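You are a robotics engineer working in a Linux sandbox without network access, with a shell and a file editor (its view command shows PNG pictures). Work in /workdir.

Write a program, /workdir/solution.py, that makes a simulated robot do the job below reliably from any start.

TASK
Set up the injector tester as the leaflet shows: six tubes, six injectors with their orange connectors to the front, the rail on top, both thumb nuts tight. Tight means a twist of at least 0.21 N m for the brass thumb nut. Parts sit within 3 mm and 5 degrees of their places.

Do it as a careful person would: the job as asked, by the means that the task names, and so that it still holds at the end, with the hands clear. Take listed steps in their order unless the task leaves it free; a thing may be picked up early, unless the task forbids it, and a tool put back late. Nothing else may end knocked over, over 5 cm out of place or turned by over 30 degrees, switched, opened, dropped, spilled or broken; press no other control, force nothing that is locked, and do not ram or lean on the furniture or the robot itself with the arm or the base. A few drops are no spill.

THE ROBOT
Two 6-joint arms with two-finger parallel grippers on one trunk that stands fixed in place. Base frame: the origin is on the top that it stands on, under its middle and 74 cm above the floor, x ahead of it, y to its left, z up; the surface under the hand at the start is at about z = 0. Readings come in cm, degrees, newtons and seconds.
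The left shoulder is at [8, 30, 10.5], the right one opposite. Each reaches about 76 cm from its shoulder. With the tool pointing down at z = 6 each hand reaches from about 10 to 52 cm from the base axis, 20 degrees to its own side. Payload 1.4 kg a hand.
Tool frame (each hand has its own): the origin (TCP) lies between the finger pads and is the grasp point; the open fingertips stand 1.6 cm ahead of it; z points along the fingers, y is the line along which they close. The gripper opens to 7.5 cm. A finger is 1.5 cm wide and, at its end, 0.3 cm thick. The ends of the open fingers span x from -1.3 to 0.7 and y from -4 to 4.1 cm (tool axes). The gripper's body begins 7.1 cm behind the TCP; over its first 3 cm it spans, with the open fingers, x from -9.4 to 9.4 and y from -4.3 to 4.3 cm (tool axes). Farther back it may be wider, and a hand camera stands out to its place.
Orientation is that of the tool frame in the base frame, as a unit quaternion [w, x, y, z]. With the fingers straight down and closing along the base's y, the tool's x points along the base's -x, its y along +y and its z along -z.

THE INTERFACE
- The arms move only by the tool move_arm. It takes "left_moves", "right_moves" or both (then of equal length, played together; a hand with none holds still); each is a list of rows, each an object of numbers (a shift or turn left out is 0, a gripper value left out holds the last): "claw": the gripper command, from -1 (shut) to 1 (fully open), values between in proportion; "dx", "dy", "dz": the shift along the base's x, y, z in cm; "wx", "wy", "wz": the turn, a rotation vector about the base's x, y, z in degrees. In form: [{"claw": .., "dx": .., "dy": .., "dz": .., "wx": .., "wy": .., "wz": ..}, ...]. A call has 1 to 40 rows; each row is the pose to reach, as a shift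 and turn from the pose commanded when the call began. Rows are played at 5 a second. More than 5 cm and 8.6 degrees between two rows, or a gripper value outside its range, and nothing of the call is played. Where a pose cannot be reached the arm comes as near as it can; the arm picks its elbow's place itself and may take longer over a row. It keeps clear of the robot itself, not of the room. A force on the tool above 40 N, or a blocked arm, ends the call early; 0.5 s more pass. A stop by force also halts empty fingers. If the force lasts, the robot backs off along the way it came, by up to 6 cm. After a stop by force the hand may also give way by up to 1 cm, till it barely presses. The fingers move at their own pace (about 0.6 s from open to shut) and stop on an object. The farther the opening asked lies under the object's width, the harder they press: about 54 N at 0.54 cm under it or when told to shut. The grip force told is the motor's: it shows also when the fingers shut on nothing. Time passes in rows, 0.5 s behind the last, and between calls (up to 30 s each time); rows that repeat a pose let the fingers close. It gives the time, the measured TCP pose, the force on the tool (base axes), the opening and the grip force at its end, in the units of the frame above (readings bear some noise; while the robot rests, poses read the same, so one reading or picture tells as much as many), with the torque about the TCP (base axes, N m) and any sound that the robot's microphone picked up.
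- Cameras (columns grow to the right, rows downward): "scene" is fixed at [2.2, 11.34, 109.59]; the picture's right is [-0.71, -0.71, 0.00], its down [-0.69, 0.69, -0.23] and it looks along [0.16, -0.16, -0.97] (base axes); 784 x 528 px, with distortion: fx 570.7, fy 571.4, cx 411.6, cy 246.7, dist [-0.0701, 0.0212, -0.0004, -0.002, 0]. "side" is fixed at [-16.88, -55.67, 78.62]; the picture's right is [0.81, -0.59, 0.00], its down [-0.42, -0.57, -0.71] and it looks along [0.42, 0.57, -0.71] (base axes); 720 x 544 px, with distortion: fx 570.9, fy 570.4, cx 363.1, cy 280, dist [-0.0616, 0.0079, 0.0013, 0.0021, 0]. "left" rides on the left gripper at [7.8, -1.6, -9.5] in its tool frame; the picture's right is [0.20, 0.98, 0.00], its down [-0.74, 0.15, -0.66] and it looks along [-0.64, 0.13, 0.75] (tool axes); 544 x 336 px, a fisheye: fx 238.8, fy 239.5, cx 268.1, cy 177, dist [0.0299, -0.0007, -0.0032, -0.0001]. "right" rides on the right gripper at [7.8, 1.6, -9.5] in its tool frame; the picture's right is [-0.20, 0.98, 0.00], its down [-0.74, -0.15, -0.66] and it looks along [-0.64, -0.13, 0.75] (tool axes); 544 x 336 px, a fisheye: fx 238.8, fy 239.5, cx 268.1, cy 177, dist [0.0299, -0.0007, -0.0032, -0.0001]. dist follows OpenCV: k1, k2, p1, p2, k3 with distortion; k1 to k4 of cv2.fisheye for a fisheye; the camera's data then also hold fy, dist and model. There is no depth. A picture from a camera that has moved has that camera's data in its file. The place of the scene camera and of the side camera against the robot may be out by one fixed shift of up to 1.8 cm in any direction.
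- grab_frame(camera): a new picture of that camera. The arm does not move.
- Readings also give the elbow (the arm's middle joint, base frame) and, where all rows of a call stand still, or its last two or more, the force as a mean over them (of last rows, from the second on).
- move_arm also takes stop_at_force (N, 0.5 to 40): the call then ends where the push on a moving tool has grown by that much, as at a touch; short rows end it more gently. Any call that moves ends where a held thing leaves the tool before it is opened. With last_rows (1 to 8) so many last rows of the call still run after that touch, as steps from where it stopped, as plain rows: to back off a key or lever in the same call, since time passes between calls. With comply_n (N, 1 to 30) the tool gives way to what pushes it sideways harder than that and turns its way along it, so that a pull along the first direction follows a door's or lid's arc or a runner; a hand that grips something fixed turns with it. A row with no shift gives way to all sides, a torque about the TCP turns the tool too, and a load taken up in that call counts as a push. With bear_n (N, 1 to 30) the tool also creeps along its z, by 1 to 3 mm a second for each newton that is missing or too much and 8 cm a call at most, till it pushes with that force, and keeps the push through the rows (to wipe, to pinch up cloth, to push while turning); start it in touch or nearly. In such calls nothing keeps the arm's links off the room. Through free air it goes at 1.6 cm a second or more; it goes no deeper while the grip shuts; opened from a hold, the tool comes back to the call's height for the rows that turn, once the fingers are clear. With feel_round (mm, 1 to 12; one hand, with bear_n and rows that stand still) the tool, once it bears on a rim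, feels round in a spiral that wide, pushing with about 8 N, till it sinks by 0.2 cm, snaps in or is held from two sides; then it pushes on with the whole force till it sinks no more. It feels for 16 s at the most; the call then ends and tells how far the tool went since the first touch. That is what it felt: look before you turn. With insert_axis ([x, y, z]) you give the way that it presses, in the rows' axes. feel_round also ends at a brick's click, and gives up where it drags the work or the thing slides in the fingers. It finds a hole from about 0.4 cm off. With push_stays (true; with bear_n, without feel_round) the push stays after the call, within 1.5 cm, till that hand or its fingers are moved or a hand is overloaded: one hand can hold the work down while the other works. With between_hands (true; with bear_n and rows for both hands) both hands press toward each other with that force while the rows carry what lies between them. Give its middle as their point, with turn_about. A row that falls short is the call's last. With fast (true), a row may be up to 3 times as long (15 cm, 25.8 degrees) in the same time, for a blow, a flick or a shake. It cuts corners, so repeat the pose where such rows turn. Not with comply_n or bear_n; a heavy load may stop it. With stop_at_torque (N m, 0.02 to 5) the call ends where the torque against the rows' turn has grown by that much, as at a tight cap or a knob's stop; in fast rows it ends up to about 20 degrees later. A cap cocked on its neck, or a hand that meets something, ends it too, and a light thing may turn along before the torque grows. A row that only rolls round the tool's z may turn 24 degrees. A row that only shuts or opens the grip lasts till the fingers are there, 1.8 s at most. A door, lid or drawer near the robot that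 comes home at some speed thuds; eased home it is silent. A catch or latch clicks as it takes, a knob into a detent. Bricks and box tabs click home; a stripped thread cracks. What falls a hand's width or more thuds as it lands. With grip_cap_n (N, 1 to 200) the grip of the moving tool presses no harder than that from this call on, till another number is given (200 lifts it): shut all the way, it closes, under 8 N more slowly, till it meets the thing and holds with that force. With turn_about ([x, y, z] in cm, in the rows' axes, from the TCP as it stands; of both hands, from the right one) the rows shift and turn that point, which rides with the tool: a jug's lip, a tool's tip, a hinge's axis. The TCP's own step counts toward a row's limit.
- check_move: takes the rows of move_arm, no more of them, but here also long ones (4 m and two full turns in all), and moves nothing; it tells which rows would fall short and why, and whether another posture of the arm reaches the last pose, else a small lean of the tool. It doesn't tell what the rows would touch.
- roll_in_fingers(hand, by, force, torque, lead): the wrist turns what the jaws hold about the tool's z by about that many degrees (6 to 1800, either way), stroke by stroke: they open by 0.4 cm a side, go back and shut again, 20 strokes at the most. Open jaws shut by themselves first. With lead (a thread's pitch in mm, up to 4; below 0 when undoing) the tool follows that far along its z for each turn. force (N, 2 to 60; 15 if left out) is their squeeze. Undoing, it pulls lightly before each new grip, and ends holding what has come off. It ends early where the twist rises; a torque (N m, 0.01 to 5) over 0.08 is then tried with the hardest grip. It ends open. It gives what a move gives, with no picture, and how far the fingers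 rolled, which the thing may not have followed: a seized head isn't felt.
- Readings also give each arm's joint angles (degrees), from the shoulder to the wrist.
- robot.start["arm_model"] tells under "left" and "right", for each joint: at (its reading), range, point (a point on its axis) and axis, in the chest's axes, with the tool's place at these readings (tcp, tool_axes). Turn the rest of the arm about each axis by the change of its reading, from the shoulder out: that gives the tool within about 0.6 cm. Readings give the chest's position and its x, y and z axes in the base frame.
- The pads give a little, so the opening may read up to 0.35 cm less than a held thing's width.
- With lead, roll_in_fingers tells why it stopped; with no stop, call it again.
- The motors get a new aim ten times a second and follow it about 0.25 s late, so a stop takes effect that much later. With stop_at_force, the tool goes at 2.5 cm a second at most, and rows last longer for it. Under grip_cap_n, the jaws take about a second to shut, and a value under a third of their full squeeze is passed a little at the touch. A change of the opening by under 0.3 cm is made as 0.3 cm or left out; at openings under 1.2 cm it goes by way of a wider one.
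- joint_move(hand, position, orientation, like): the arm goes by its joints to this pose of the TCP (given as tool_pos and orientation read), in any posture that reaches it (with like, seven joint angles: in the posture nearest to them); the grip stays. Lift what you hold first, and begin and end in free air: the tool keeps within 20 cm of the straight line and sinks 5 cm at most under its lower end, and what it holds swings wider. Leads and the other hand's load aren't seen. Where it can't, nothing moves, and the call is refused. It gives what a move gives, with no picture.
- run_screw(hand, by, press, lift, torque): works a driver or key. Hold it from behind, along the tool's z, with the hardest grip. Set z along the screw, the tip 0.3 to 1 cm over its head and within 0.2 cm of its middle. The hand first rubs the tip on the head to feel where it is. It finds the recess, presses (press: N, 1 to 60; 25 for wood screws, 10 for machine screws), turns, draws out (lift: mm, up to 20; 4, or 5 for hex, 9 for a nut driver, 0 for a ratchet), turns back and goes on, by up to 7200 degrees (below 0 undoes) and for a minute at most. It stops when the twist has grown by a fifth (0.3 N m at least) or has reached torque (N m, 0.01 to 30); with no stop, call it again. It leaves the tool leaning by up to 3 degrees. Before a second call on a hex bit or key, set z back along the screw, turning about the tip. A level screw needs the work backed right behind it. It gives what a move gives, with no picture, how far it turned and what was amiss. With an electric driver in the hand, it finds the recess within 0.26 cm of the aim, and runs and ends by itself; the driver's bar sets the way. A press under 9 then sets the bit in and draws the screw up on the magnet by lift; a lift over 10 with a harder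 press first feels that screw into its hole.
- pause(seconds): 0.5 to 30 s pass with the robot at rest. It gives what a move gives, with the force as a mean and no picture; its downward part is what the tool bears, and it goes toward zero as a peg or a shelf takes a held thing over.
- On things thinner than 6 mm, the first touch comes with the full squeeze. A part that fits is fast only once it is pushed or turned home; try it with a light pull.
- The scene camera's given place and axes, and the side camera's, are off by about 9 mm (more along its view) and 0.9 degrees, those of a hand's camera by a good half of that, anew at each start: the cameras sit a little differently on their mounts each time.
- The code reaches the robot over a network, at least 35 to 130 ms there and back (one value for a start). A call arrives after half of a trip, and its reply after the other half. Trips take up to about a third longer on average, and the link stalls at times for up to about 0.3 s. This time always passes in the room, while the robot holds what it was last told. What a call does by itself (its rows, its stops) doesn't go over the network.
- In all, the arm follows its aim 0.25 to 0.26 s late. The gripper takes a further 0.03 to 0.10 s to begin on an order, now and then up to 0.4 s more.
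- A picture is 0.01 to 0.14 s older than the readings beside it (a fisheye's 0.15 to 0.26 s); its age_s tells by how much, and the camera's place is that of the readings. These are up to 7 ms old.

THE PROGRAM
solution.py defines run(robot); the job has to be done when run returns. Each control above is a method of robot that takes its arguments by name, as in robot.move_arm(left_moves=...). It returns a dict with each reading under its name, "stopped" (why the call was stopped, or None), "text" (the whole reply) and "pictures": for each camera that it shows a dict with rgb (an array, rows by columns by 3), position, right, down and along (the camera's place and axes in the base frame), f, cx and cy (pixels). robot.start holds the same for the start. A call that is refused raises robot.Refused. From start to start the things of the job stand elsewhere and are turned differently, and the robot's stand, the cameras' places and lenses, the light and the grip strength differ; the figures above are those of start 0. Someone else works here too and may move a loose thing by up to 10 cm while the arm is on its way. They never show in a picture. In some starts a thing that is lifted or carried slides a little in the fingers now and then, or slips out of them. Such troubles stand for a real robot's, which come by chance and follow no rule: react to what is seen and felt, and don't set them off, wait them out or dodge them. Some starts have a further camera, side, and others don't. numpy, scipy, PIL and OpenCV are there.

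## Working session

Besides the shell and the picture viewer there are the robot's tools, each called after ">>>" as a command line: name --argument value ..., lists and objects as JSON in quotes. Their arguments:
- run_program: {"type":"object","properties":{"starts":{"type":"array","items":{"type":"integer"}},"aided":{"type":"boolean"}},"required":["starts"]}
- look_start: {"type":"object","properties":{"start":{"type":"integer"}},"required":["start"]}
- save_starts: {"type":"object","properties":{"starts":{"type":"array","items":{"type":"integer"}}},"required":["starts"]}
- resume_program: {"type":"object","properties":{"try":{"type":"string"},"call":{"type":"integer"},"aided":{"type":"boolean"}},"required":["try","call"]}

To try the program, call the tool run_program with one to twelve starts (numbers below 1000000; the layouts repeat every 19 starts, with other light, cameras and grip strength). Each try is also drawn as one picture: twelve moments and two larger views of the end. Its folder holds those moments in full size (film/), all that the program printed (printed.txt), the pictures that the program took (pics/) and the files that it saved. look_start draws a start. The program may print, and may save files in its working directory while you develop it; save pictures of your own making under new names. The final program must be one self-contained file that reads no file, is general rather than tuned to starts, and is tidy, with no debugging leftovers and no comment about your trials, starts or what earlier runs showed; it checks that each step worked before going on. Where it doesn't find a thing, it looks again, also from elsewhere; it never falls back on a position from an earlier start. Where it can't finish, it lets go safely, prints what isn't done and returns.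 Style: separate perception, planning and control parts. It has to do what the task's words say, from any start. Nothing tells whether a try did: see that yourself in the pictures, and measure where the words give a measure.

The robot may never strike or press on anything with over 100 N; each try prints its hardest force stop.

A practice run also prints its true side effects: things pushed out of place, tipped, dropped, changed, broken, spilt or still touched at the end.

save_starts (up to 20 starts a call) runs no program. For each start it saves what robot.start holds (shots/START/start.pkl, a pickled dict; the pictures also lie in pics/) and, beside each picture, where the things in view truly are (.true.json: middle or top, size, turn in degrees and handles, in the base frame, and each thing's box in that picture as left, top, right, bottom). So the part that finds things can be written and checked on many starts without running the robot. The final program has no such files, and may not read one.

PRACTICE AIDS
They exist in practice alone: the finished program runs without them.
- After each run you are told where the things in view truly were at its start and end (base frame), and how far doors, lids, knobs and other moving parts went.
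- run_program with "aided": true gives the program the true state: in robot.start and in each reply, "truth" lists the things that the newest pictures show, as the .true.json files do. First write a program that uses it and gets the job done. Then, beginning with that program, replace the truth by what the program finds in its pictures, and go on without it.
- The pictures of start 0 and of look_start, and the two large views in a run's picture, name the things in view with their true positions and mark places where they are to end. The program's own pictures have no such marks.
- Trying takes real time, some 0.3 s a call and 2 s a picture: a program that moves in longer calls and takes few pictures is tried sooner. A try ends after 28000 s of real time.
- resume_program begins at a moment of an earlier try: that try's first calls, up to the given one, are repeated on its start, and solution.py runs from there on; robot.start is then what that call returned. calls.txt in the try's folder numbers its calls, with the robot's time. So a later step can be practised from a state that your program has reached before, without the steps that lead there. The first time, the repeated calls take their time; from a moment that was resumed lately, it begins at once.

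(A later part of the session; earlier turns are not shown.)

```bash
cd /workdir/dev && cat src/30_picture.py src/40_fit.py src/50_calib.py
```

```text
# ======================================================================================
# Perception: pictures
# ======================================================================================

WOOD = np.array([0.72, 0.61, 0.47], np.float32)


def ramp(value, zero, one):
    return np.clip((value - zero) / (one - zero), 0, 1)


def likeness(colours, paint):
    """How much colours (balanced on the bench's wood) look like a paint, from 0 to 1."""
    r, g, b = colours[..., 0], colours[..., 1], colours[..., 2]
    light = (r + g + b) / 3
    warm = (r - b) / (r + b + 0.04)
    ruddy = (r - g) / (r + g + 0.04)
    if paint == "black":
        return ramp(light, 0.45, 0.27) * ramp(warm, 0.42, 0.25)
    if paint == "slate":
        return ramp(warm, 0.16, 0.05)
    if paint == "blue":
        return ramp(warm, -0.07, -0.2)
    if paint == "steel":
        return ramp(np.abs(warm - 0.03), 0.15, 0.08) * ramp(light, 0.22, 0.35)
    if paint == "white":
        return ramp(np.abs(warm - 0.02), 0.16, 0.08) * ramp(light, 0.35, 0.55)
    if paint == "glass":
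        return ramp(warm, 0.195, 0.14) * ramp(light, 0.2, 0.3)
    if paint == "red":
        return ramp(ruddy, 0.2, 0.42)
    if paint == "orange":
        return ramp(ruddy, 0.13, 0.22) * ramp(ruddy, 0.58, 0.46) * ramp(warm, 0.3, 0.48)
    if paint == "brass":
        return ramp((g - b) / (g + b + 0.04), 0.2, 0.38) * ramp(ruddy, 0.36, 0.26)
    raise ValueError(paint)


class Picture:
    """One camera picture with its lens model."""

    def __init__(self, data):
        axes = np.array([data["right"], data["down"], data["along"]], float).T
        self.pose = make_pose(data["position"], Rotation.from_matrix(axes).as_matrix())
        self.focal = np.array([data["f"], data.get("fy", data["f"])], float)
        self.middle = np.array([data["cx"], data["cy"]], float)
        self.dist = np.array(data.get("dist", np.zeros(5)), float)
        self.fisheye = data.get("model") == "fisheye"
        self.raw = cv2.GaussianBlur(np.asarray(data["rgb"], np.float32) / 255, (0, 0), 0.6)
        self.colours = self.raw
        self.open = np.ones(self.raw.shape[:2], np.uint8)

    def project(self, points):
        """Pixels of points that are given in the camera's frame."""
        k = self.dist
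        if self.fisheye:
            r = np.hypot(points[..., 0], points[..., 1]) + 1e-9
            t = np.arctan2(r, points[..., 2])
            s = np.minimum(t * t, 2.0)
            flat = points[..., :2] * (t * (1 + s * (k[0] + s * (k[1] + s * (k[2] + s * k[3])))) / r)[..., None]
        else:
            depth = np.maximum(points[..., 2], 1e-3)
            x, y = points[..., 0] / depth, points[..., 1] / depth
            s = x * x + y * y
            scale = 1 + s * (k[0] + s * (k[1] + s * k[4]))
            flat = np.stack([x * scale + 2 * k[2] * x * y + k[3] * (s + 2 * x * x),
                             y * scale + k[2] * (s + 2 * y * y) + 2 * k[3] * x * y], -1)
        return flat * self.focal + self.middle

    def pixels(self, points):
        """Pixels of points that are given in the base frame."""
        return self.project(transform(inverse(self.pose), points))

    def shows(self, pixels, border=4):
        rows, columns = self.raw.shape[:2]
        inside = np.all((pixels > border) & (pixels < np.array([columns, rows]) - 1 - border), -1)
        if self.fisheye:
            inside &= np.linalg.norm(pixels - [columns / 2, rows / 2], axis=-1) < columns / 2 - 6 - border
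        cells = np.clip(pixels, 0, [columns - 1, rows - 1]).astype(int)
        return inside & (self.open[cells[..., 1], cells[..., 0]] > 0)

    def cover(self, balls):
        """Leave out the part of the picture that some balls (x, y, z, radius) hide."""
        for ball, local in zip(balls, transform(inverse(self.pose), balls[:, :3])):
            if local[2] > max(ball[3], 0.4 * np.hypot(local[0], local[1])):
                radius = ball[3] * self.focal[0] / (np.linalg.norm(local) if self.fisheye else local[2])
                cv2.circle(self.open, self.project(local).astype(int).tolist(), int(radius), 0, -1)

    def sample(self, pixels, image=None):
        """Colours at a two-dimensional array of pixels."""
        pixels = pixels.astype(np.float32)
        return cv2.remap(self.colours if image is None else image, pixels[..., 0], pixels[..., 1],
                         cv2.INTER_LINEAR, borderMode=cv2.BORDER_REPLICATE)

    def balance(self, middle_y, fallback=None):
        """Scale the colours so that the bench has the colour WOOD. Returns the gains."""
        x, y = np.meshgrid(np.arange(8, 58, 1.0), middle_y + np.arange(-48, 48, 1.0))
        pixels = self.pixels(np.stack([x, y, 0 * x], -1))
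        seen = self.sample(pixels, self.raw)[self.shows(pixels)]
        r, g, b = seen.T
        wood = seen[(r > 1.15 * b) & (r < 2.1 * b) & (r < 1.4 * g) & (g > 1.08 * b) & (g > 0.27)]
        gains = WOOD / np.median(wood, 0) if len(wood) > 150 else fallback
        if gains is not None:
            self.colours = self.raw * np.float32(gains)
        return gains


# ======================================================================================
# Perception: fitting shapes to their outlines in a picture
# ======================================================================================

def dip(inner, middle, outer):
    """By what share the middle colours are darker than those on both sides."""
    inner, middle, outer = inner.sum(-1), middle.sum(-1), outer.sum(-1)
    return np.maximum(0, 1 - middle / ((inner + outer) / 2 - np.abs(inner - outer) / 4 + 0.02))


class Outline:
    """The visible outline of some bodies in a picture, and how it moves with a frame that carries them."""

    def __init__(self, picture, bodies, screens, frame):
        eye = picture.pose[:3, 3]
        chunks, paints, owners = [np.zeros((0, 9))], [], []
        for index, body in enumerate(bodies):
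            local_eye = transform(inverse(body.pose), eye)
            for piece in body.shape:
                if piece.paint is None:
                    continue
                points, tangents, outward = piece.outline(local_eye)
                keep = np.ones(len(points), bool)
                before = points + (0.06 if isinstance(piece, Solid) else 1.0) * unit(local_eye - points)
                beyond = local_eye + 3 * (points + 0.05 * outward - local_eye)
                for solid in body.solids:
                    if solid is not piece and solid.paint != "glass" and keep.any():
                        tested = beyond if solid.paint == piece.paint else before
                        keep[keep] = ~solid.hides(local_eye, tested[keep], -0.01)
                turn = body.pose[:3, :3].T
                chunks.append(np.c_[transform(body.pose, points), tangents @ turn, outward @ turn][keep])
                paints += [piece.paint] * keep.sum()
                owners += [index] * keep.sum()
        table, paints, owners = np.vstack(chunks), np.array(paints, str), np.array(owners, int)
        keep = picture.shows(picture.pixels(table[:, :3]))
        for index, body in enumerate(list(bodies) + list(screens)):
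            back = inverse(body.pose)
            tested = np.flatnonzero(keep & (owners != index))
            local_eye, local = transform(back, eye), transform(back, table[tested, :3])
            local += 0.3 * unit(local_eye - local)
            for solid in body.solids:
                keep[tested[solid.hides(local_eye, local, 0.1)]] = False
        self.share = keep.sum() / max(1, len(keep))
        points, tangents, outward = table[keep, :3], table[keep, 3:6], table[keep, 6:]
        self.picture, self.paints, self.owners, self.points = picture, paints[keep], owners[keep], points
        self.pixels = picture.pixels(points)
        slopes = np.stack([picture.pixels(points + 1e-3 * axis) - self.pixels for axis in np.eye(3)], -1) / 1e-3
        normals = unit(np.einsum("nij,nj->ni", slopes, tangents))[:, ::-1] * [1, -1]
        self.normals = normals * np.sign(np.einsum("ni,nij,nj->n", normals, slopes, outward))[:, None]
        slopes = slopes @ frame[:3, :3]
        levers = transform(inverse(frame), points)
        self.motion = np.concatenate([slopes, np.cross(levers[:, None, :], slopes)], -1)

    def __len__(self):
        return len(self.pixels)

    def _contrast(self, inner, middle, outer):
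        """How well the colours across the outline (a row for each point) suit its paints."""
        change = np.linalg.norm(inner - outer, axis=-1)
        score = ramp(change, 0.02, 0.2)
        for paint in set(self.paints):
            rows = self.paints == paint
            if paint == "any":
                score[rows] *= 0.5
            elif paint == "glass":
                score[rows] = 0.5 * ramp(change[rows], 0.015, 0.1)
            elif paint == "line":
                score[rows] = 0.6 * ramp(dip(inner[rows], middle[rows], outer[rows]), 0.01, 0.15)
            elif paint == "shade":
                score[rows] = ramp(inner[rows].sum(-1) / (outer[rows].sum(-1) + 0.02), 0.95, 0.6)
            else:
                least = 0.3 * likeness(inner[rows], "glass") if paint == "white" else 0
                score[rows] = np.sqrt(score[rows]) * np.maximum(
                    likeness(inner[rows], paint) - likeness(outer[rows], paint), least)
        return score

    def scores(self, twists, depth):
        """Mean contrast of the outline when the frame moves by each of the twists."""
        pixels = self.pixels[:, None] + (self.motion @ twists.T).transpose(0, 2, 1)
        across = depth * self.normals[:, None]
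        return self._contrast(*[self.picture.sample(pixels + k * across) for k in (-1, 0, 1)]).mean(0)

    def edges(self, reach):
        """For each point: how many pixels outward the edge lies, and how clear it is."""
        steps = np.arange(-reach - 2.5, reach + 2.6, 0.5)
        lines = self.pixels[:, None] + steps[:, None] * self.normals[:, None]
        along = self.normals[:, None, ::-1] * [1, -1]
        colours = sum(self.picture.sample(lines + k * along) for k in (-1, 0, 1)) / 3
        slope = np.where((self.paints == "line")[:, None], dip(colours[:, 1:-7], colours[:, 4:-4], colours[:, 7:-1]),
                         np.linalg.norm(colours[:, 5:-3] - colours[:, 3:-5], axis=-1))
        before, peak, after = slope[:, :-2], slope[:, 1:-1], slope[:, 2:]
        clear = self._contrast(colours[:, 1:-9], colours[:, 5:-5], colours[:, 9:-1])
        clear *= (peak >= before) & (peak > after)
        steps = steps[5:-5]
        best = np.arange(len(self)), np.argmax(clear * np.sqrt(peak) * np.exp(-(steps / reach) ** 2), 1)
        fine = 0.25 * (after[best] - before[best]) / (2 * peak[best] - before[best] - after[best] + 1e-9)
        return steps[best[1]] + np.clip(fine, -0.5, 0.5), clear[best]

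    def search(self, cov, rounds=4, count=700):
        """The twist within cov that lays the outline best on the picture."""
        random = np.random.default_rng(0)
        mean, root, precision = np.zeros(6), 1.3 * np.linalg.cholesky(cov), np.linalg.inv(cov)
        for _ in range(rounds):
            twists = mean + random.normal(size=(count, 6)) @ root.T
            twists[0] = mean
            blur = np.median(np.linalg.norm(self.motion @ root, axis=(1, 2)))
            scores = self.scores(twists, np.clip(0.3 * blur, 2, 5))
            scores *= np.exp(-0.01 * np.sum(twists @ precision * twists, 1))
            best = twists[np.argsort(-scores)[:count // 25]]
            mean = best[0]
            root = np.linalg.cholesky(np.cov(best.T) + 0.03 * root @ root.T)
        return mean


class Match:
    """The result of a fit: the frame's pose and what the picture told about it.

    count points of the outline, a share of all, lie open to the camera; quality is how many of these lie on edges.
    """

    def __init__(self, pose, information, quality, outline):
        self.pose, self.information, self.quality = pose, information, quality
        self.count, self.share = len(outline), outline.share


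EDGE_NOISE = 1.5


def fit_outline(picture, bodies, screens, frame, cov, search=True):
    """Move a frame, and the bodies with it, within cov until their outlines lie on the picture's edges."""
    precision = np.linalg.inv(cov)
    twist = np.zeros(6)

    def outline_at(twist):
        moved = frame @ from_twist(twist)
        carry = moved @ inverse(frame)
        return Outline(picture, [Body(b.shape, carry @ b.pose) for b in bodies], screens, moved)

    outline = outline_at(twist)
    if search and len(outline) >= 8:
        twist = outline.search(cov)
    for reach in (5, 3, 2):
        outline = outline_at(twist)
        if len(outline) < 8:
            return Match(frame, np.zeros((6, 6)), 0.0, outline)
        offsets, clear = outline.edges(reach)
        rates = np.einsum("ni,nij->nj", outline.normals, outline.motion)
        step = np.zeros(6)
        for width in reach * np.array([0.8, 0.5, 0.35, 0.35]):
            weights = clear / (1 + ((offsets - rates @ step) / width) ** 2) / EDGE_NOISE**2
            information = rates.T * weights @ rates
            step = np.linalg.solve(information + precision, rates.T @ (weights * offsets) - precision @ twist)
        twist = twist_between(np.eye(4), from_twist(twist) @ from_twist(step))
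    quality = np.mean((np.abs(offsets - rates @ step) < 1.2) & (clear > 0.15))
    return Match(frame @ from_twist(twist), information, quality, outline)


# ======================================================================================
# Perception: calibration of the arms against the stand
# ======================================================================================

def gravity_torques(points, axes, tool):
    """About how hard the arm's own weight turns each joint, in N m."""
    centres = np.vstack([(points[1:4] + points[2:5]) / 2, transform(tool, [[-4.4, 0, -14], [-4, 0, -8.5]])])
    weights = -0.0981 * np.array([1.3, 1.0, 0.5, 0.4, 0.7])
    levers = centres[None] - points[:, None]
    moments = (levers[..., 1] * axes[:, None, 0] - levers[..., 0] * axes[:, None, 1]) * weights
    return np.triu(moments, -1).sum(1)


class Calibration:
    """Where the stand is, and where each tool truly is for given joint readings.

    The unknowns are the stand's x, y and yaw and, for each arm, the joints' offsets, their
    sag under load, a small twist of the tool and a shift of the whole arm. Every sighting
    of the stand refines them.
    """

    SAG = DEG * np.array([0, 0.055, 0.13, 0.27, 0.62, 0])
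    HOME = DEG * np.array([0, 25, 71, 84, 90, 0])
    TOOL_NOISE = spread(0.06, 0.17)

    def __init__(self):
        self.restart(np.eye(4))

    def restart(self, stand):
        arm_mean = np.r_[np.zeros(6), self.SAG, -0.07, 0, -0.09, np.zeros(6)]
        self.prior = np.r_[stand[:2, 3], yaw_of(stand), arm_mean, arm_mean]
        self.cov = block_diag(np.diag([2, 2, 2 * DEG]) ** 2, *[self._arm_cov(hand) for hand in HANDS])
        self.values, self.precision = self.prior.copy(), np.linalg.inv(self.cov)
        self.sightings = []

    def _arm_cov(self, hand):
        """At home the fingertips are read nearly right, so the arm's shift makes up for its offsets there."""
        root = np.diag(np.r_[DEG * np.array([1, 1, 1.5, 3, 2.5, 3]), 0.35 * self.SAG + 1e-5,
                             0.06, 0.06, 0.1, 0.25 * DEG, 0.25 * DEG, 1e-5, 0.5, 0.5, 0.5])
        points, axes, tool = arm_chain(hand, self.HOME)
        root[18:] -= np.cross(axes, tool[:3, 3] - points).T @ root[:6]
        return root @ root.T

    @property
    def stand(self):
        return make_pose([self.values[0], self.values[1], 0], rot_z(self.values[2]))

    @staticmethod
    def _columns(hand):
        first = 3 + 21 * HANDS.index(hand)
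        return slice(first, first + 21)

    def _errors(self, hand):
        values = self.values[self._columns(hand)]
        return values[:6], values[6:12], values[12:18], values[18:]

    def _chain(self, hand, joints, torques=None):
        offsets, sag, twist, shift = self._errors(hand)
        if torques is None:
            torques = gravity_torques(*arm_chain(hand, joints))
        points, axes, tool = arm_chain(hand, joints + offsets + sag * torques)
        return points + shift, axes, shifted(tool @ from_twist(twist), shift)

    def tool(self, hand, joints):
        """The tool's true pose at these joint readings."""
        return self._chain(hand, joints)[2]

    def joints(self, hand, tool):
        """The joint readings at which the tool truly has this pose, or None."""
        offsets, sag, twist, shift = self._errors(hand)
        true = solve_joints(hand, shifted(tool, -shift) @ inverse(from_twist(twist)))
        if true is None:
            return None
        return true - offsets - sag * gravity_torques(*arm_chain(hand, true - offsets))

    def _linearised(self, hand, joints, torques):
        """The tool's pose in the stand's frame, and its twist for each unknown."""
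        points, axes, tool = self._chain(hand, joints, torques)
        by_joint = np.c_[np.cross(axes, tool[:3, 3] - points) @ tool[:3, :3], axes @ tool[:3, :3]].T
        rates = np.zeros((6, len(self.values)))
        rates[:, :3] = -adjoint(inverse(tool) @ self.stand)[:, [0, 1, 5]]
        rates[:, self._columns(hand)] = np.c_[by_joint, by_joint * torques, np.eye(6), np.eye(6, 3) @ tool[:3, :3].T]
        return inverse(self.stand) @ tool, rates

    def uncertainty(self, hand, joints):
        """Covariance of the tool's twist against the stand."""
        rates = self._linearised(hand, joints, gravity_torques(*arm_chain(hand, joints)))[1]
        return rates @ self.cov @ rates.T + self.TOOL_NOISE

    def add(self, hand, joints, tool_in_stand, information):
        """Take in where a picture showed the tool in the stand's frame."""
        weight = np.linalg.inv(np.linalg.inv(information + 1e-3 * np.eye(6)) + self.TOOL_NOISE)
        self.sightings.append((hand, joints, gravity_torques(*arm_chain(hand, joints)), tool_in_stand, weight))
        for robust in (False, True, True):
            normal, pull = self.precision.copy(), self.precision @ (self.prior - self.values)
            for hand, joints, torques, seen, weight in self.sightings:
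                expected, rates = self._linearised(hand, joints, torques)
                miss = twist_between(expected, seen)
                weight = weight / (1 + robust * (miss @ weight @ miss) / 15)
                normal += rates.T @ weight @ rates
                pull += rates.T @ weight @ miss
            self.cov = np.linalg.inv(normal)
            self.values = self.values + self.cov @ pull
```

```bash
cd /workdir/dev && cat src/55_survey.py src/57_bench.py src/60_space.py src/62_grasp.py
```

```text
# ======================================================================================
# Perception: searching the whole bench
# ======================================================================================

def patch(xs, ys, z):
    return np.array([[x, y, z] for x in xs for y in ys], float)


def circle(radius, z, count=8):
    return np.array([rot_z(2 * np.pi * k / count) @ [radius, 0, z] for k in range(count)])


def on_axis(*heights):
    return np.outer(heights, UP)


class Kind:
    """A kind of thing: its shape, spots of known paint on it, and the poses in which it may rest.

    Around the first group of spots, at the distance halo, that paint should not show.
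    """

    def __init__(self, name, shape, spots, halo, rests, number=1):
        self.name, self.shape, self.spots, self.halo, self.rests, self.number = name, shape, spots, halo, rests, number
        self.middle = spots[0][1].mean(0)
        self.size = np.ptp(surface_points(shape), axis=0).max()


def turns(rest, step_deg, first_deg=-180, last_deg=179):
    return [make_pose(rotation=rot_z(DEG * yaw)) @ rest for yaw in range(first_deg, last_deg + 1, step_deg)]


def lying(height, roll_deg=0):
    return make_pose(height * UP, rot_y(np.pi / 2) @ rot_z(roll_deg * DEG))


UPRIGHT = np.eye(4)
STANDS = Kind("stand", STAND, [("slate", patch(np.linspace(-4.3, 4.3, 4), np.linspace(-18.8, 18.8, 10), 1)),
                               ("black", patch([-4.3, 4.3], np.linspace(-17, 17, 10), 1))], 2.0,
              turns(UPRIGHT, 3, -45, 45))
LEAFLETS = Kind("leaflet", LEAFLET, [("white", np.vstack([patch([0.57 * z], np.linspace(-20.3, 20.3, 8), z)
                                                          for z in (1, 9, 17, 25)]))], 2.2, turns(UPRIGHT, 3, -30, 30))
HOLDERS = Kind("holder", HOLDER, [("white", patch([-5.2, 0, 5.2], np.linspace(-6.9, 6.9, 7), 2))], 3.0,
               turns(UPRIGHT, 6, -90, 89))
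TUBES = Kind("tube", TUBE, [("white", np.vstack([circle(1.1, 9.8), circle(1.1, 8.8)])),
                            ("glass", on_axis(1, 2.5, 4, 5.5, 7))], 1.3, [UPRIGHT, *turns(lying(1.5), 10)], 6)
INJECTORS = Kind("injector", INJECTOR, [("orange", patch([-1.5, -2.0], [-0.3, 0.3], 4.4)),
                                        ("black", on_axis(5, 5.8, 6.4))], 1.4,
                 [*turns(make_pose(0.6 * UP), 12), *turns(lying(0.93, 83), 12), *turns(lying(0.93, -83), 12)], 6)
RAILS = Kind("rail", RAIL, [("red", patch([-0.6, 0.6], np.linspace(-16.2, 16.2, 12), 1.5))], 2.2,
             [*turns(UPRIGHT, 3, -90, 89), *turns(lying(1.29), 3)])
NUTS = Kind("thumb nut", NUT, [("brass", circle(0.9, 1.4))], 1.3,
            [UPRIGHT, make_pose(1.8 * UP, rot_x(np.pi)), *turns(lying(1.38), 30)], 2)


class TopView:
    """A picture redrawn as seen from straight above, in layers that are true to scale at their heights."""

    CELL = 0.35
    UNSEEN = 0.45

    def __init__(self, picture, low, high):
        self.picture, self.layers = picture, {}
        self.places = np.stack(np.meshgrid(*map(np.arange, low, high, [self.CELL] * 2), indexing="ij"), -1)

    def layer(self, height, paint):
        if height not in self.layers:
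            pixels = self.picture.pixels(np.dstack([self.places, np.full(self.places.shape[:2], height)]))
            self.layers[height] = self.picture.shows(pixels, 0), self.picture.sample(pixels)
        if (height, paint) not in self.layers:
            shown, colours = self.layers[height]
            self.layers[height, paint] = np.where(shown, likeness(colours, paint), self.UNSEEN).astype(np.float32)
        return self.layers[height, paint]

    def mean_at(self, points, paint):
        """For each cell, how much the points, counted from there, look like the paint."""
        size = self.places.shape[1::-1]
        shifts = [np.float32([[1, 0, -round(y / self.CELL)], [0, 1, -round(x / self.CELL)]]) for x, y, _ in points]
        return sum(cv2.warpAffine(self.layer(round(point[2]), paint), shift, size, flags=cv2.INTER_NEAREST)
                   for point, shift in zip(points, shifts)) / len(points)

    def score(self, kind, pose):
        """For each cell, how much a thing at the pose, counted from there, suits the picture."""
        groups = [(paint, transform(pose, points)) for paint, points in kind.spots]
        paint, points = groups[0]
        halo = (points[:, None] + circle(kind.halo, 0, 12)).reshape(-1, 3)
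        hull = cv2.convexHull(points[:, :2].astype(np.float32))
        halo = halo[[cv2.pointPolygonTest(hull, tuple(p[:2]), True) < -0.9 * kind.halo for p in halo]]
        halo = halo[np.linspace(0, len(halo) - 1, min(len(halo), 10 + len(points) // 2)).astype(int)]
        return np.prod([self.mean_at(p, c) ** (1 if p is points else 0.5) for c, p in groups]
                       + [1 - self.mean_at(halo, paint)], axis=0)

    def guesses(self, kind, rests, least):
        """For each place that looks like a thing of the kind, its likeliest poses there."""
        rests = [shifted(rest, -transform(rest, kind.middle) * [1, 1, 0]) for rest in rests]
        scores = np.array([self.score(kind, rest) for rest in rests])
        best = scores.max(0)
        for _ in range(2 * kind.number + 2):
            cell = np.unravel_index(best.argmax(), best.shape)
            if best[cell] < least:
                return
            near = np.linalg.norm(self.places - self.places[cell], axis=-1) < 2 * kind.halo
            best[np.linalg.norm(self.places - self.places[cell], axis=-1) < (2.6 if kind.number > 1 else 8)] = 0
            local, poses = scores[:, near], {}
            for k in np.argsort(-local.max(1)):
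                if local[k].max() > 0.6 * local.max():
                    poses.setdefault(tuple(rests[k][2].round(2)),
                                     shifted(rests[k], [*self.places[near][local[k].argmax()], 0]))
            yield list(poses.values())


def on_bench(pose, shift, turn_deg, rise=0.1, tilt_deg=0.3):
    """Covariance, in its own axes, of the pose of a thing that rests on the bench."""
    back = block_diag(pose[:3, :3].T, pose[:3, :3].T)
    return back @ spread(np.array([shift, shift, rise]), np.array([tilt_deg, tilt_deg, turn_deg])) @ back.T


def fit_body(picture, shape, pose, cov, screens=(), search=True):
    return fit_outline(picture, [Body(shape, pose)], screens, pose, cov, search)


def find(view, kind, screens, fallen=False, rise=0.1, least=0.3):
    """Matches for the things of a kind that a top view shows; with fallen, also for those that are not upright."""
    rests = [rest for rest in kind.rests if fallen or tilt_of(rest) < 0.1]
    for poses in view.guesses(kind, rests, least):
        matches = [fit_body(view.picture, kind.shape, pose, on_bench(pose, 0.35, 60 / kind.size, rise), screens)
                   for pose in poses]
        yield max(matches, key=lambda match: match.quality)


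# ======================================================================================
# Perception: what is known about the bench
# ======================================================================================

SEAT_Z = {TUBES: FLOOR_Z, INJECTORS: 10.35, RAILS: 15.8, NUTS: 18.2}
SURE = {LEAFLETS: 0.55, HOLDERS: 0.55, RAILS: 0.8, TUBES: 0.68, INJECTORS: 0.62, NUTS: 0.72}


class Thing(Body):
    """A loose thing of some kind."""

    def __init__(self, kind, pose):
        super().__init__(kind.shape, pose)
        self.kind = kind
        self.failures = 0

    def is_near(self, pose, limit):
        return np.linalg.norm(transform(pose, self.kind.middle) - transform(self.pose, self.kind.middle)) < limit


class Bench:
    """The stand, the parts that are in place in it, and the loose things around it."""

    def __init__(self, calibration):
        self.calibration = calibration
        self.things = []
        self.placed = {}

    @property
    def stand(self):
        return Body(STAND, self.calibration.stand)

    def seat(self, kind, slot):
        """The pose of a part that is in its place."""
        y = 0.0 if kind is RAILS else STUD_Y[slot] if kind is NUTS else HOLE_Y[slot]
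        return self.calibration.stand @ make_pose([0, y, SEAT_Z[kind]])

    def part(self, kind, slot):
        return Body(kind.shape, self.calibration.stand @ self.placed[kind, slot])

    def put(self, kind, slot, pose):
        self.placed[kind, slot] = inverse(self.calibration.stand) @ pose

    def loose(self, kind):
        return [thing for thing in self.things if thing.kind is kind]

    def bodies(self, *without):
        """All but the stand, and but some loose things or (kind, slot) pairs."""
        return ([self.part(*key) for key in self.placed if key not in without]
                + [thing for thing in self.things if thing not in without])

    def obstacles(self, *without):
        return [self.stand] + self.bodies(*without)

    def take_in(self, view, screens, kinds, fallen=False, rise=0.1):
        """Bring the loose things up to date from a top view. Returns those that it showed."""
        shown = []
        for kind in kinds:
            hiding = screens + self.obstacles(*[t for t in self.things if t.kind is kind or t.kind is not LEAFLETS])
            matches = [match for match in find(view, kind, hiding, fallen, rise)
                       if match.quality >= SURE[kind] and match.share > 0.4]
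            for match in sorted(matches, key=lambda match: -match.quality * match.count)[:kind.number]:
                known = [thing for thing in self.loose(kind) if thing.is_near(match.pose, 2.2)]
                if not any(thing in shown for thing in known):
                    thing = known[0] if known else Thing(kind, match.pose)
                    thing.pose = match.pose
                    self.things = [thing] + [other for other in self.things if other is not thing]
                    shown.append(thing)
            free = kind.number - sum(placed is kind for placed, _ in self.placed)
            stale = [thing for thing in self.loose(kind) if thing not in shown]
            gone = [thing for thing in stale if self.is_gone(view.picture, thing, screens)]
            kept = [thing for thing in self.loose(kind) if thing not in gone]
            self.things = [thing for thing in self.things if thing not in gone + kept[free:] or thing in shown]
        return shown

    def is_gone(self, picture, thing, screens):
        match = fit_body(picture, thing.shape, thing.pose, on_bench(thing.pose, 0.4, 3), screens + self.obstacles(thing))
        return match.share > 0.7 and match.quality < SURE[thing.kind] - 0.15


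# ======================================================================================
# Planning: free space and paths
# ======================================================================================

def tool_pose(position, heading, tilt, lean=0.0):
    """A tool that points down, tilted toward heading and leaning about that direction."""
    return make_pose(position, rot_z(heading) @ rot_x(lean) @ rot_y(-tilt) @ TOOL_DOWN)


def straight(start, end, step=1.5, turn_deg=5.0):
    """Poses on the straight way from start (left out) to end."""
    shift = end[:3, 3] - start[:3, 3]
    turn = twist_between(start, end)[3:]
    count = int(max(np.linalg.norm(shift) / step, np.linalg.norm(turn) / DEG / turn_deg)) + 1
    return [shifted(start @ from_twist(np.r_[0, 0, 0, turn * k / count]), shift * k / count)
            for k in range(1, count + 1)]


class Space:
    """The room that one arm has, with a given opening and load, among the things around it."""

    def __init__(self, hand, calibration, obstacles, balls, width, load=None):
        self.hand, self.calibration = hand, calibration
        clouds = [np.c_[body.surface, np.zeros(len(body.surface))] for body in obstacles]
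        self.balls = np.vstack([*clouds, balls, MAST_BALLS])
        carried = [Body(gripper_shape(hand, round(width, 1)), np.eye(4))] + ([load] if load else [])
        solids = [(body.pose, solid) for body in carried for solid in body.solids]
        self.normals = np.vstack([solid.normals @ pose[:3, :3].T for pose, solid in solids])
        self.offsets = np.hstack([solid.offsets + solid.normals @ pose[:3, :3].T @ pose[:3, 3]
                                  for pose, solid in solids])
        self.firsts = np.cumsum([0] + [len(solid.offsets) for _, solid in solids[:-1]])
        self.corners = np.vstack([transform(pose, solid.corners) for pose, solid in solids])

    def joints(self, tool):
        return self.calibration.joints(self.hand, tool)

    def slack(self, tool):
        return joint_slack(self.joints(tool))

    def lowest(self, tool):
        """Height of the lowest point of the gripper, its camera and its load."""
        camera = HAND_BALLS[self.hand][-1]
        return min(transform(tool, self.corners)[:, 2].min(), transform(tool, camera[:3])[2] - camera[3])

    def gap(self, tool):
        """The least distance (up to 3 cm) to anything but the bench; below 0 if the pose is not possible."""
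        joints = self.joints(tool)
        if joint_slack(joints) < 0 or self.lowest(tool) < -0.3:
            return -9.0
        near, far = arm_balls(self.hand, joints, tool)
        balls = np.vstack([self.balls, near])
        to_links = (cdist(far[:, :3], balls[:, :3]) - far[:, 3:]).min(0) - balls[:, 3]
        local = transform(inverse(tool), balls[:, :3])
        reach = balls[:, 3:] + 3
        close = np.all((local > self.corners.min(0) - reach) & (local < self.corners.max(0) + reach), 1)
        heights = local[close] @ self.normals.T - self.offsets
        to_hand = np.maximum.reduceat(heights, self.firsts, 1).min(1) - balls[close, 3]
        return min(to_links.min() - 0.5, to_hand.min(initial=3.0))

    def least_gap(self, poses, enough=-np.inf):
        """The least gap over some poses; the search ends at the first that is under enough."""
        least = 3.0
        for pose in poses:
            least = min(least, self.gap(pose))
            if least < enough:
                break
        return least

    def raised(self, tool, height, inward=0.0):
        """A pose above tool, tilted outward as far as the wrist needs, with nothing below height."""
        out = unit((tool[:3, 3] - arm_base(self.hand)) * [1, 1, 0])
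        for back, tilt in itertools.product((0, 4, 8), DEG * np.arange(0, 70, 4)):
            turn = Rotation.from_rotvec(tilt * np.cross(out, UP)).as_matrix()
            pose = make_pose(tool[:3, 3] - (inward + back) * out, turn @ tool[:3, :3])
            pose = shifted(pose, max(0, height - self.lowest(pose)) * UP)
            if self.slack(pose) > 1:
                return pose
        return None

    def swing(self, start, end):
        """Poses on the way on which all joints turn evenly."""
        first, last = self.joints(start), self.joints(end)
        count = int(np.max(np.abs(last - first) / DEG / [2.5, 2.5, 3, 4, 4, 5])) + 1
        return [self.calibration.tool(self.hand, joints) for joints in np.linspace(first, last, count + 1)[1:]]

    def passable(self, way, start, margin):
        """Whether a way keeps the margin, but for its ends, which may lie nearer to things."""
        ends = [(pose, min(self.gap(pose), self.lowest(pose)) - 0.15) for pose in (start, way[-1])]
        for pose in way[len(way) // 2::4] + way[::-1]:
            needed = min([margin] + [gap + 0.1 * np.linalg.norm(pose[:3, 3] - end[:3, 3]) for end, gap in ends])
            if min(self.gap(pose), self.lowest(pose)) < max(needed, -1):
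                return False
        return True

    def way(self, start, end, height=0.0, margin=1.5):
        """A free way from start to end that crosses at least at the given height, or None."""
        for inward, rise in itertools.product((0, 8, 16), (0, 4, 8, 12, 17, 23)):
            above = self.raised(start, height + rise, inward), self.raised(end, height + rise, inward)
            if above[0] is None or above[1] is None:
                continue
            for climb in (straight, self.swing):
                way = climb(start, above[0]) + self.swing(*above) + climb(above[1], end)
                if self.passable(way, start, margin):
                    return way
        return self.detour(start, end, margin)

    def detour(self, start, end, margin, tries=400):
        """A free way found by growing two trees of random postures toward each other, or None."""
        random = np.random.default_rng(0)
        trees = [[(self.joints(pose), [pose])] for pose in (start, end)]
        for attempt in range(tries):
            grown, other = trees[attempt % 2], trees[1 - attempt % 2]
            joints, way = grown[random.integers(len(grown))]
            joints = joints + DEG * random.normal(size=6) * [15, 15, 15, 20, 12, 25] * random.uniform(0.2, 1.5)
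            pose = self.calibration.tool(self.hand, joints)
            if self.gap(pose) < 0 or not np.allclose(self.joints(pose), joints, atol=0.01):
                continue
            branch = self.swing(way[-1], pose)
            if self.passable(branch, way[-1], margin):
                grown.append((joints, way + branch))
                rest = min(other, key=lambda node: np.linalg.norm(node[0] - joints))[1]
                link = self.swing(pose, rest[-1])
                if self.gap(pose) >= margin and self.passable(link, pose, margin):
                    whole = way + branch + link + rest[::-1]
                    return whole[::-1] if attempt % 2 else whole
        return None


# ======================================================================================
# Planning: viewpoints and grasps
# ======================================================================================

def heading_from(hand, point):
    way = point - arm_base(hand)
    return np.arctan2(way[1], way[0])


def viewpoints(space, point, distances, slopes_deg, lowest, count=30, seed=0):
    """Free tool poses whose camera sees a point from a range of distances and of angles from the vertical."""
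    random, poses = np.random.default_rng(seed), []
    for _ in range(100 * count):
        aside = DEG * random.uniform(12, 35)
        tool = tool_pose(point, heading_from(space.hand, point) + DEG * random.uniform(-80, 80),
                         DEG * random.uniform(*slopes_deg) - aside, DEG * random.uniform(-20, 20))
        eye = random.uniform(*distances) * np.array([np.sin(aside), 0, -np.cos(aside)])
        tool = tool @ make_pose(eye - camera_mount(space.hand)[:3, 3])
        if space.slack(tool) > 5 and space.lowest(tool) > lowest and space.gap(tool) > 2.9:
            poses.append(tool)
            if len(poses) == count:
                break
    return poses


class Grip:
    """How a kind of part is held and put in.

    The point at height on the part's axis lies depth ahead of the TCP, where the part is width wide.
    The tool may head in the directions headings of the part's frame; a round part allows any.
    The part is lifted out by lift, and enters its place from entry above its seat.
    """

    def __init__(self, height, depth, width, tilts, lift, entry, headings=None):
        self.height, self.depth, self.width, self.lift, self.entry = height, depth, width, lift, entry
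        self.tilts = DEG * np.array(tilts)
        self.round = headings is None
        self.headings = DEG * np.array(range(-180, 180, 10) if self.round else headings)

    def tool(self, heading, tilt):
        """The tool's pose in the part's frame."""
        return tool_pose(self.height * UP, heading, tilt) @ make_pose([0, 0, -self.depth])


GRIPS = {TUBES: Grip(9.1, 0.1, 3.0, range(0, 61, 6), 2.0, 4.7),
         INJECTORS: Grip(4.2, 0.7, 1.88, range(0, 61, 6), 3.0, 1.6, (-10, 0, 10, 170, 180, -170)),
         RAILS: Grip(1.3, 0.6, 2.58, range(-36, 45, 6), 3.0, 4.6, (-90, 90)),
         NUTS: Grip(1.27, 0.8, 2.76, range(0, 49, 6), 3.0, 2.2)}
HOVER = 0.8
PICK_PLAY = 2.0
RELEASE_PLAY = 0.7


class Stance:
    """A tool pose at a part, the pose from which the open fingers come or to which they leave, and its cost."""

    def __init__(self, tool, away, cost):
        self.tool, self.away, self.cost = tool, away, cost


def stance(space, part, tool, rise):
    """The stance at a part that rises or sinks by rise in the fingers, or None if there is no room."""
    held = [tool] + straight(tool, shifted(tool, rise * UP), 2.0)
    slack = min(space.slack(held[0]), space.slack(held[-1]))
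    if slack < 2.5 or space.lowest(tool) < 0.1:
        return None
    gap = space.least_gap(held, 0.1)
    if gap < 0.1:
        return None
    stances = []
    for back in (UP, unit(UP - tool[:3, 2]), -tool[:3, 2]):
        away = shifted(tool, back * (part.surface[:, 2].max() - tool[2, 3] + 2.5) / back[2])
        room = min(gap, space.least_gap(straight(tool, away, 2.0), 0.1))
        if room >= 0.1:
            stances.append(Stance(tool, away, 2 / min(room, 1.5) + 8 / min(slack, 20) - 0.1 * space.gap(away)))
    return min(stances, key=lambda found: found.cost, default=None)


class Transfer:
    """A plan to take a thing with one hand and to bring it to a goal pose."""

    def __init__(self, hand, thing, pick, place, goal, cost):
        self.hand, self.thing, self.pick, self.place, self.goal, self.cost = hand, thing, pick, place, goal, cost


def plan_transfer(picking, placing, thing, seat):
    """The best transfer of a thing to a seat, given one arm's spaces for picking and placing; or None."""
    grip, plans = GRIPS[thing.kind], []
    seats = [seat, seat @ make_pose(rotation=rot_z(np.pi))] if thing.kind is RAILS else [seat]
    for tilt in grip.tilts:
        picks = [(heading, stance(picking, thing, thing.pose @ grip.tool(heading, tilt), grip.lift))
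                 for heading in grip.headings]
        picks = sorted([item for item in picks if item[1]], key=lambda item: item[1].cost)
        for heading, pick in picks[:1] if grip.round else picks:
            goals = [seat @ make_pose(rotation=rot_z(turn)) for turn in grip.headings] if grip.round else seats
            for goal in goals:
                place = stance(placing, Body(thing.shape, goal), goal @ grip.tool(heading, tilt), grip.entry + HOVER)
                if place:
                    cost = pick.cost + place.cost + (tilt / DEG / 30) ** 2
                    plans.append(Transfer(picking.hand, thing, pick, place, goal, cost))
    return min(plans, key=lambda plan: plan.cost, default=None)
```

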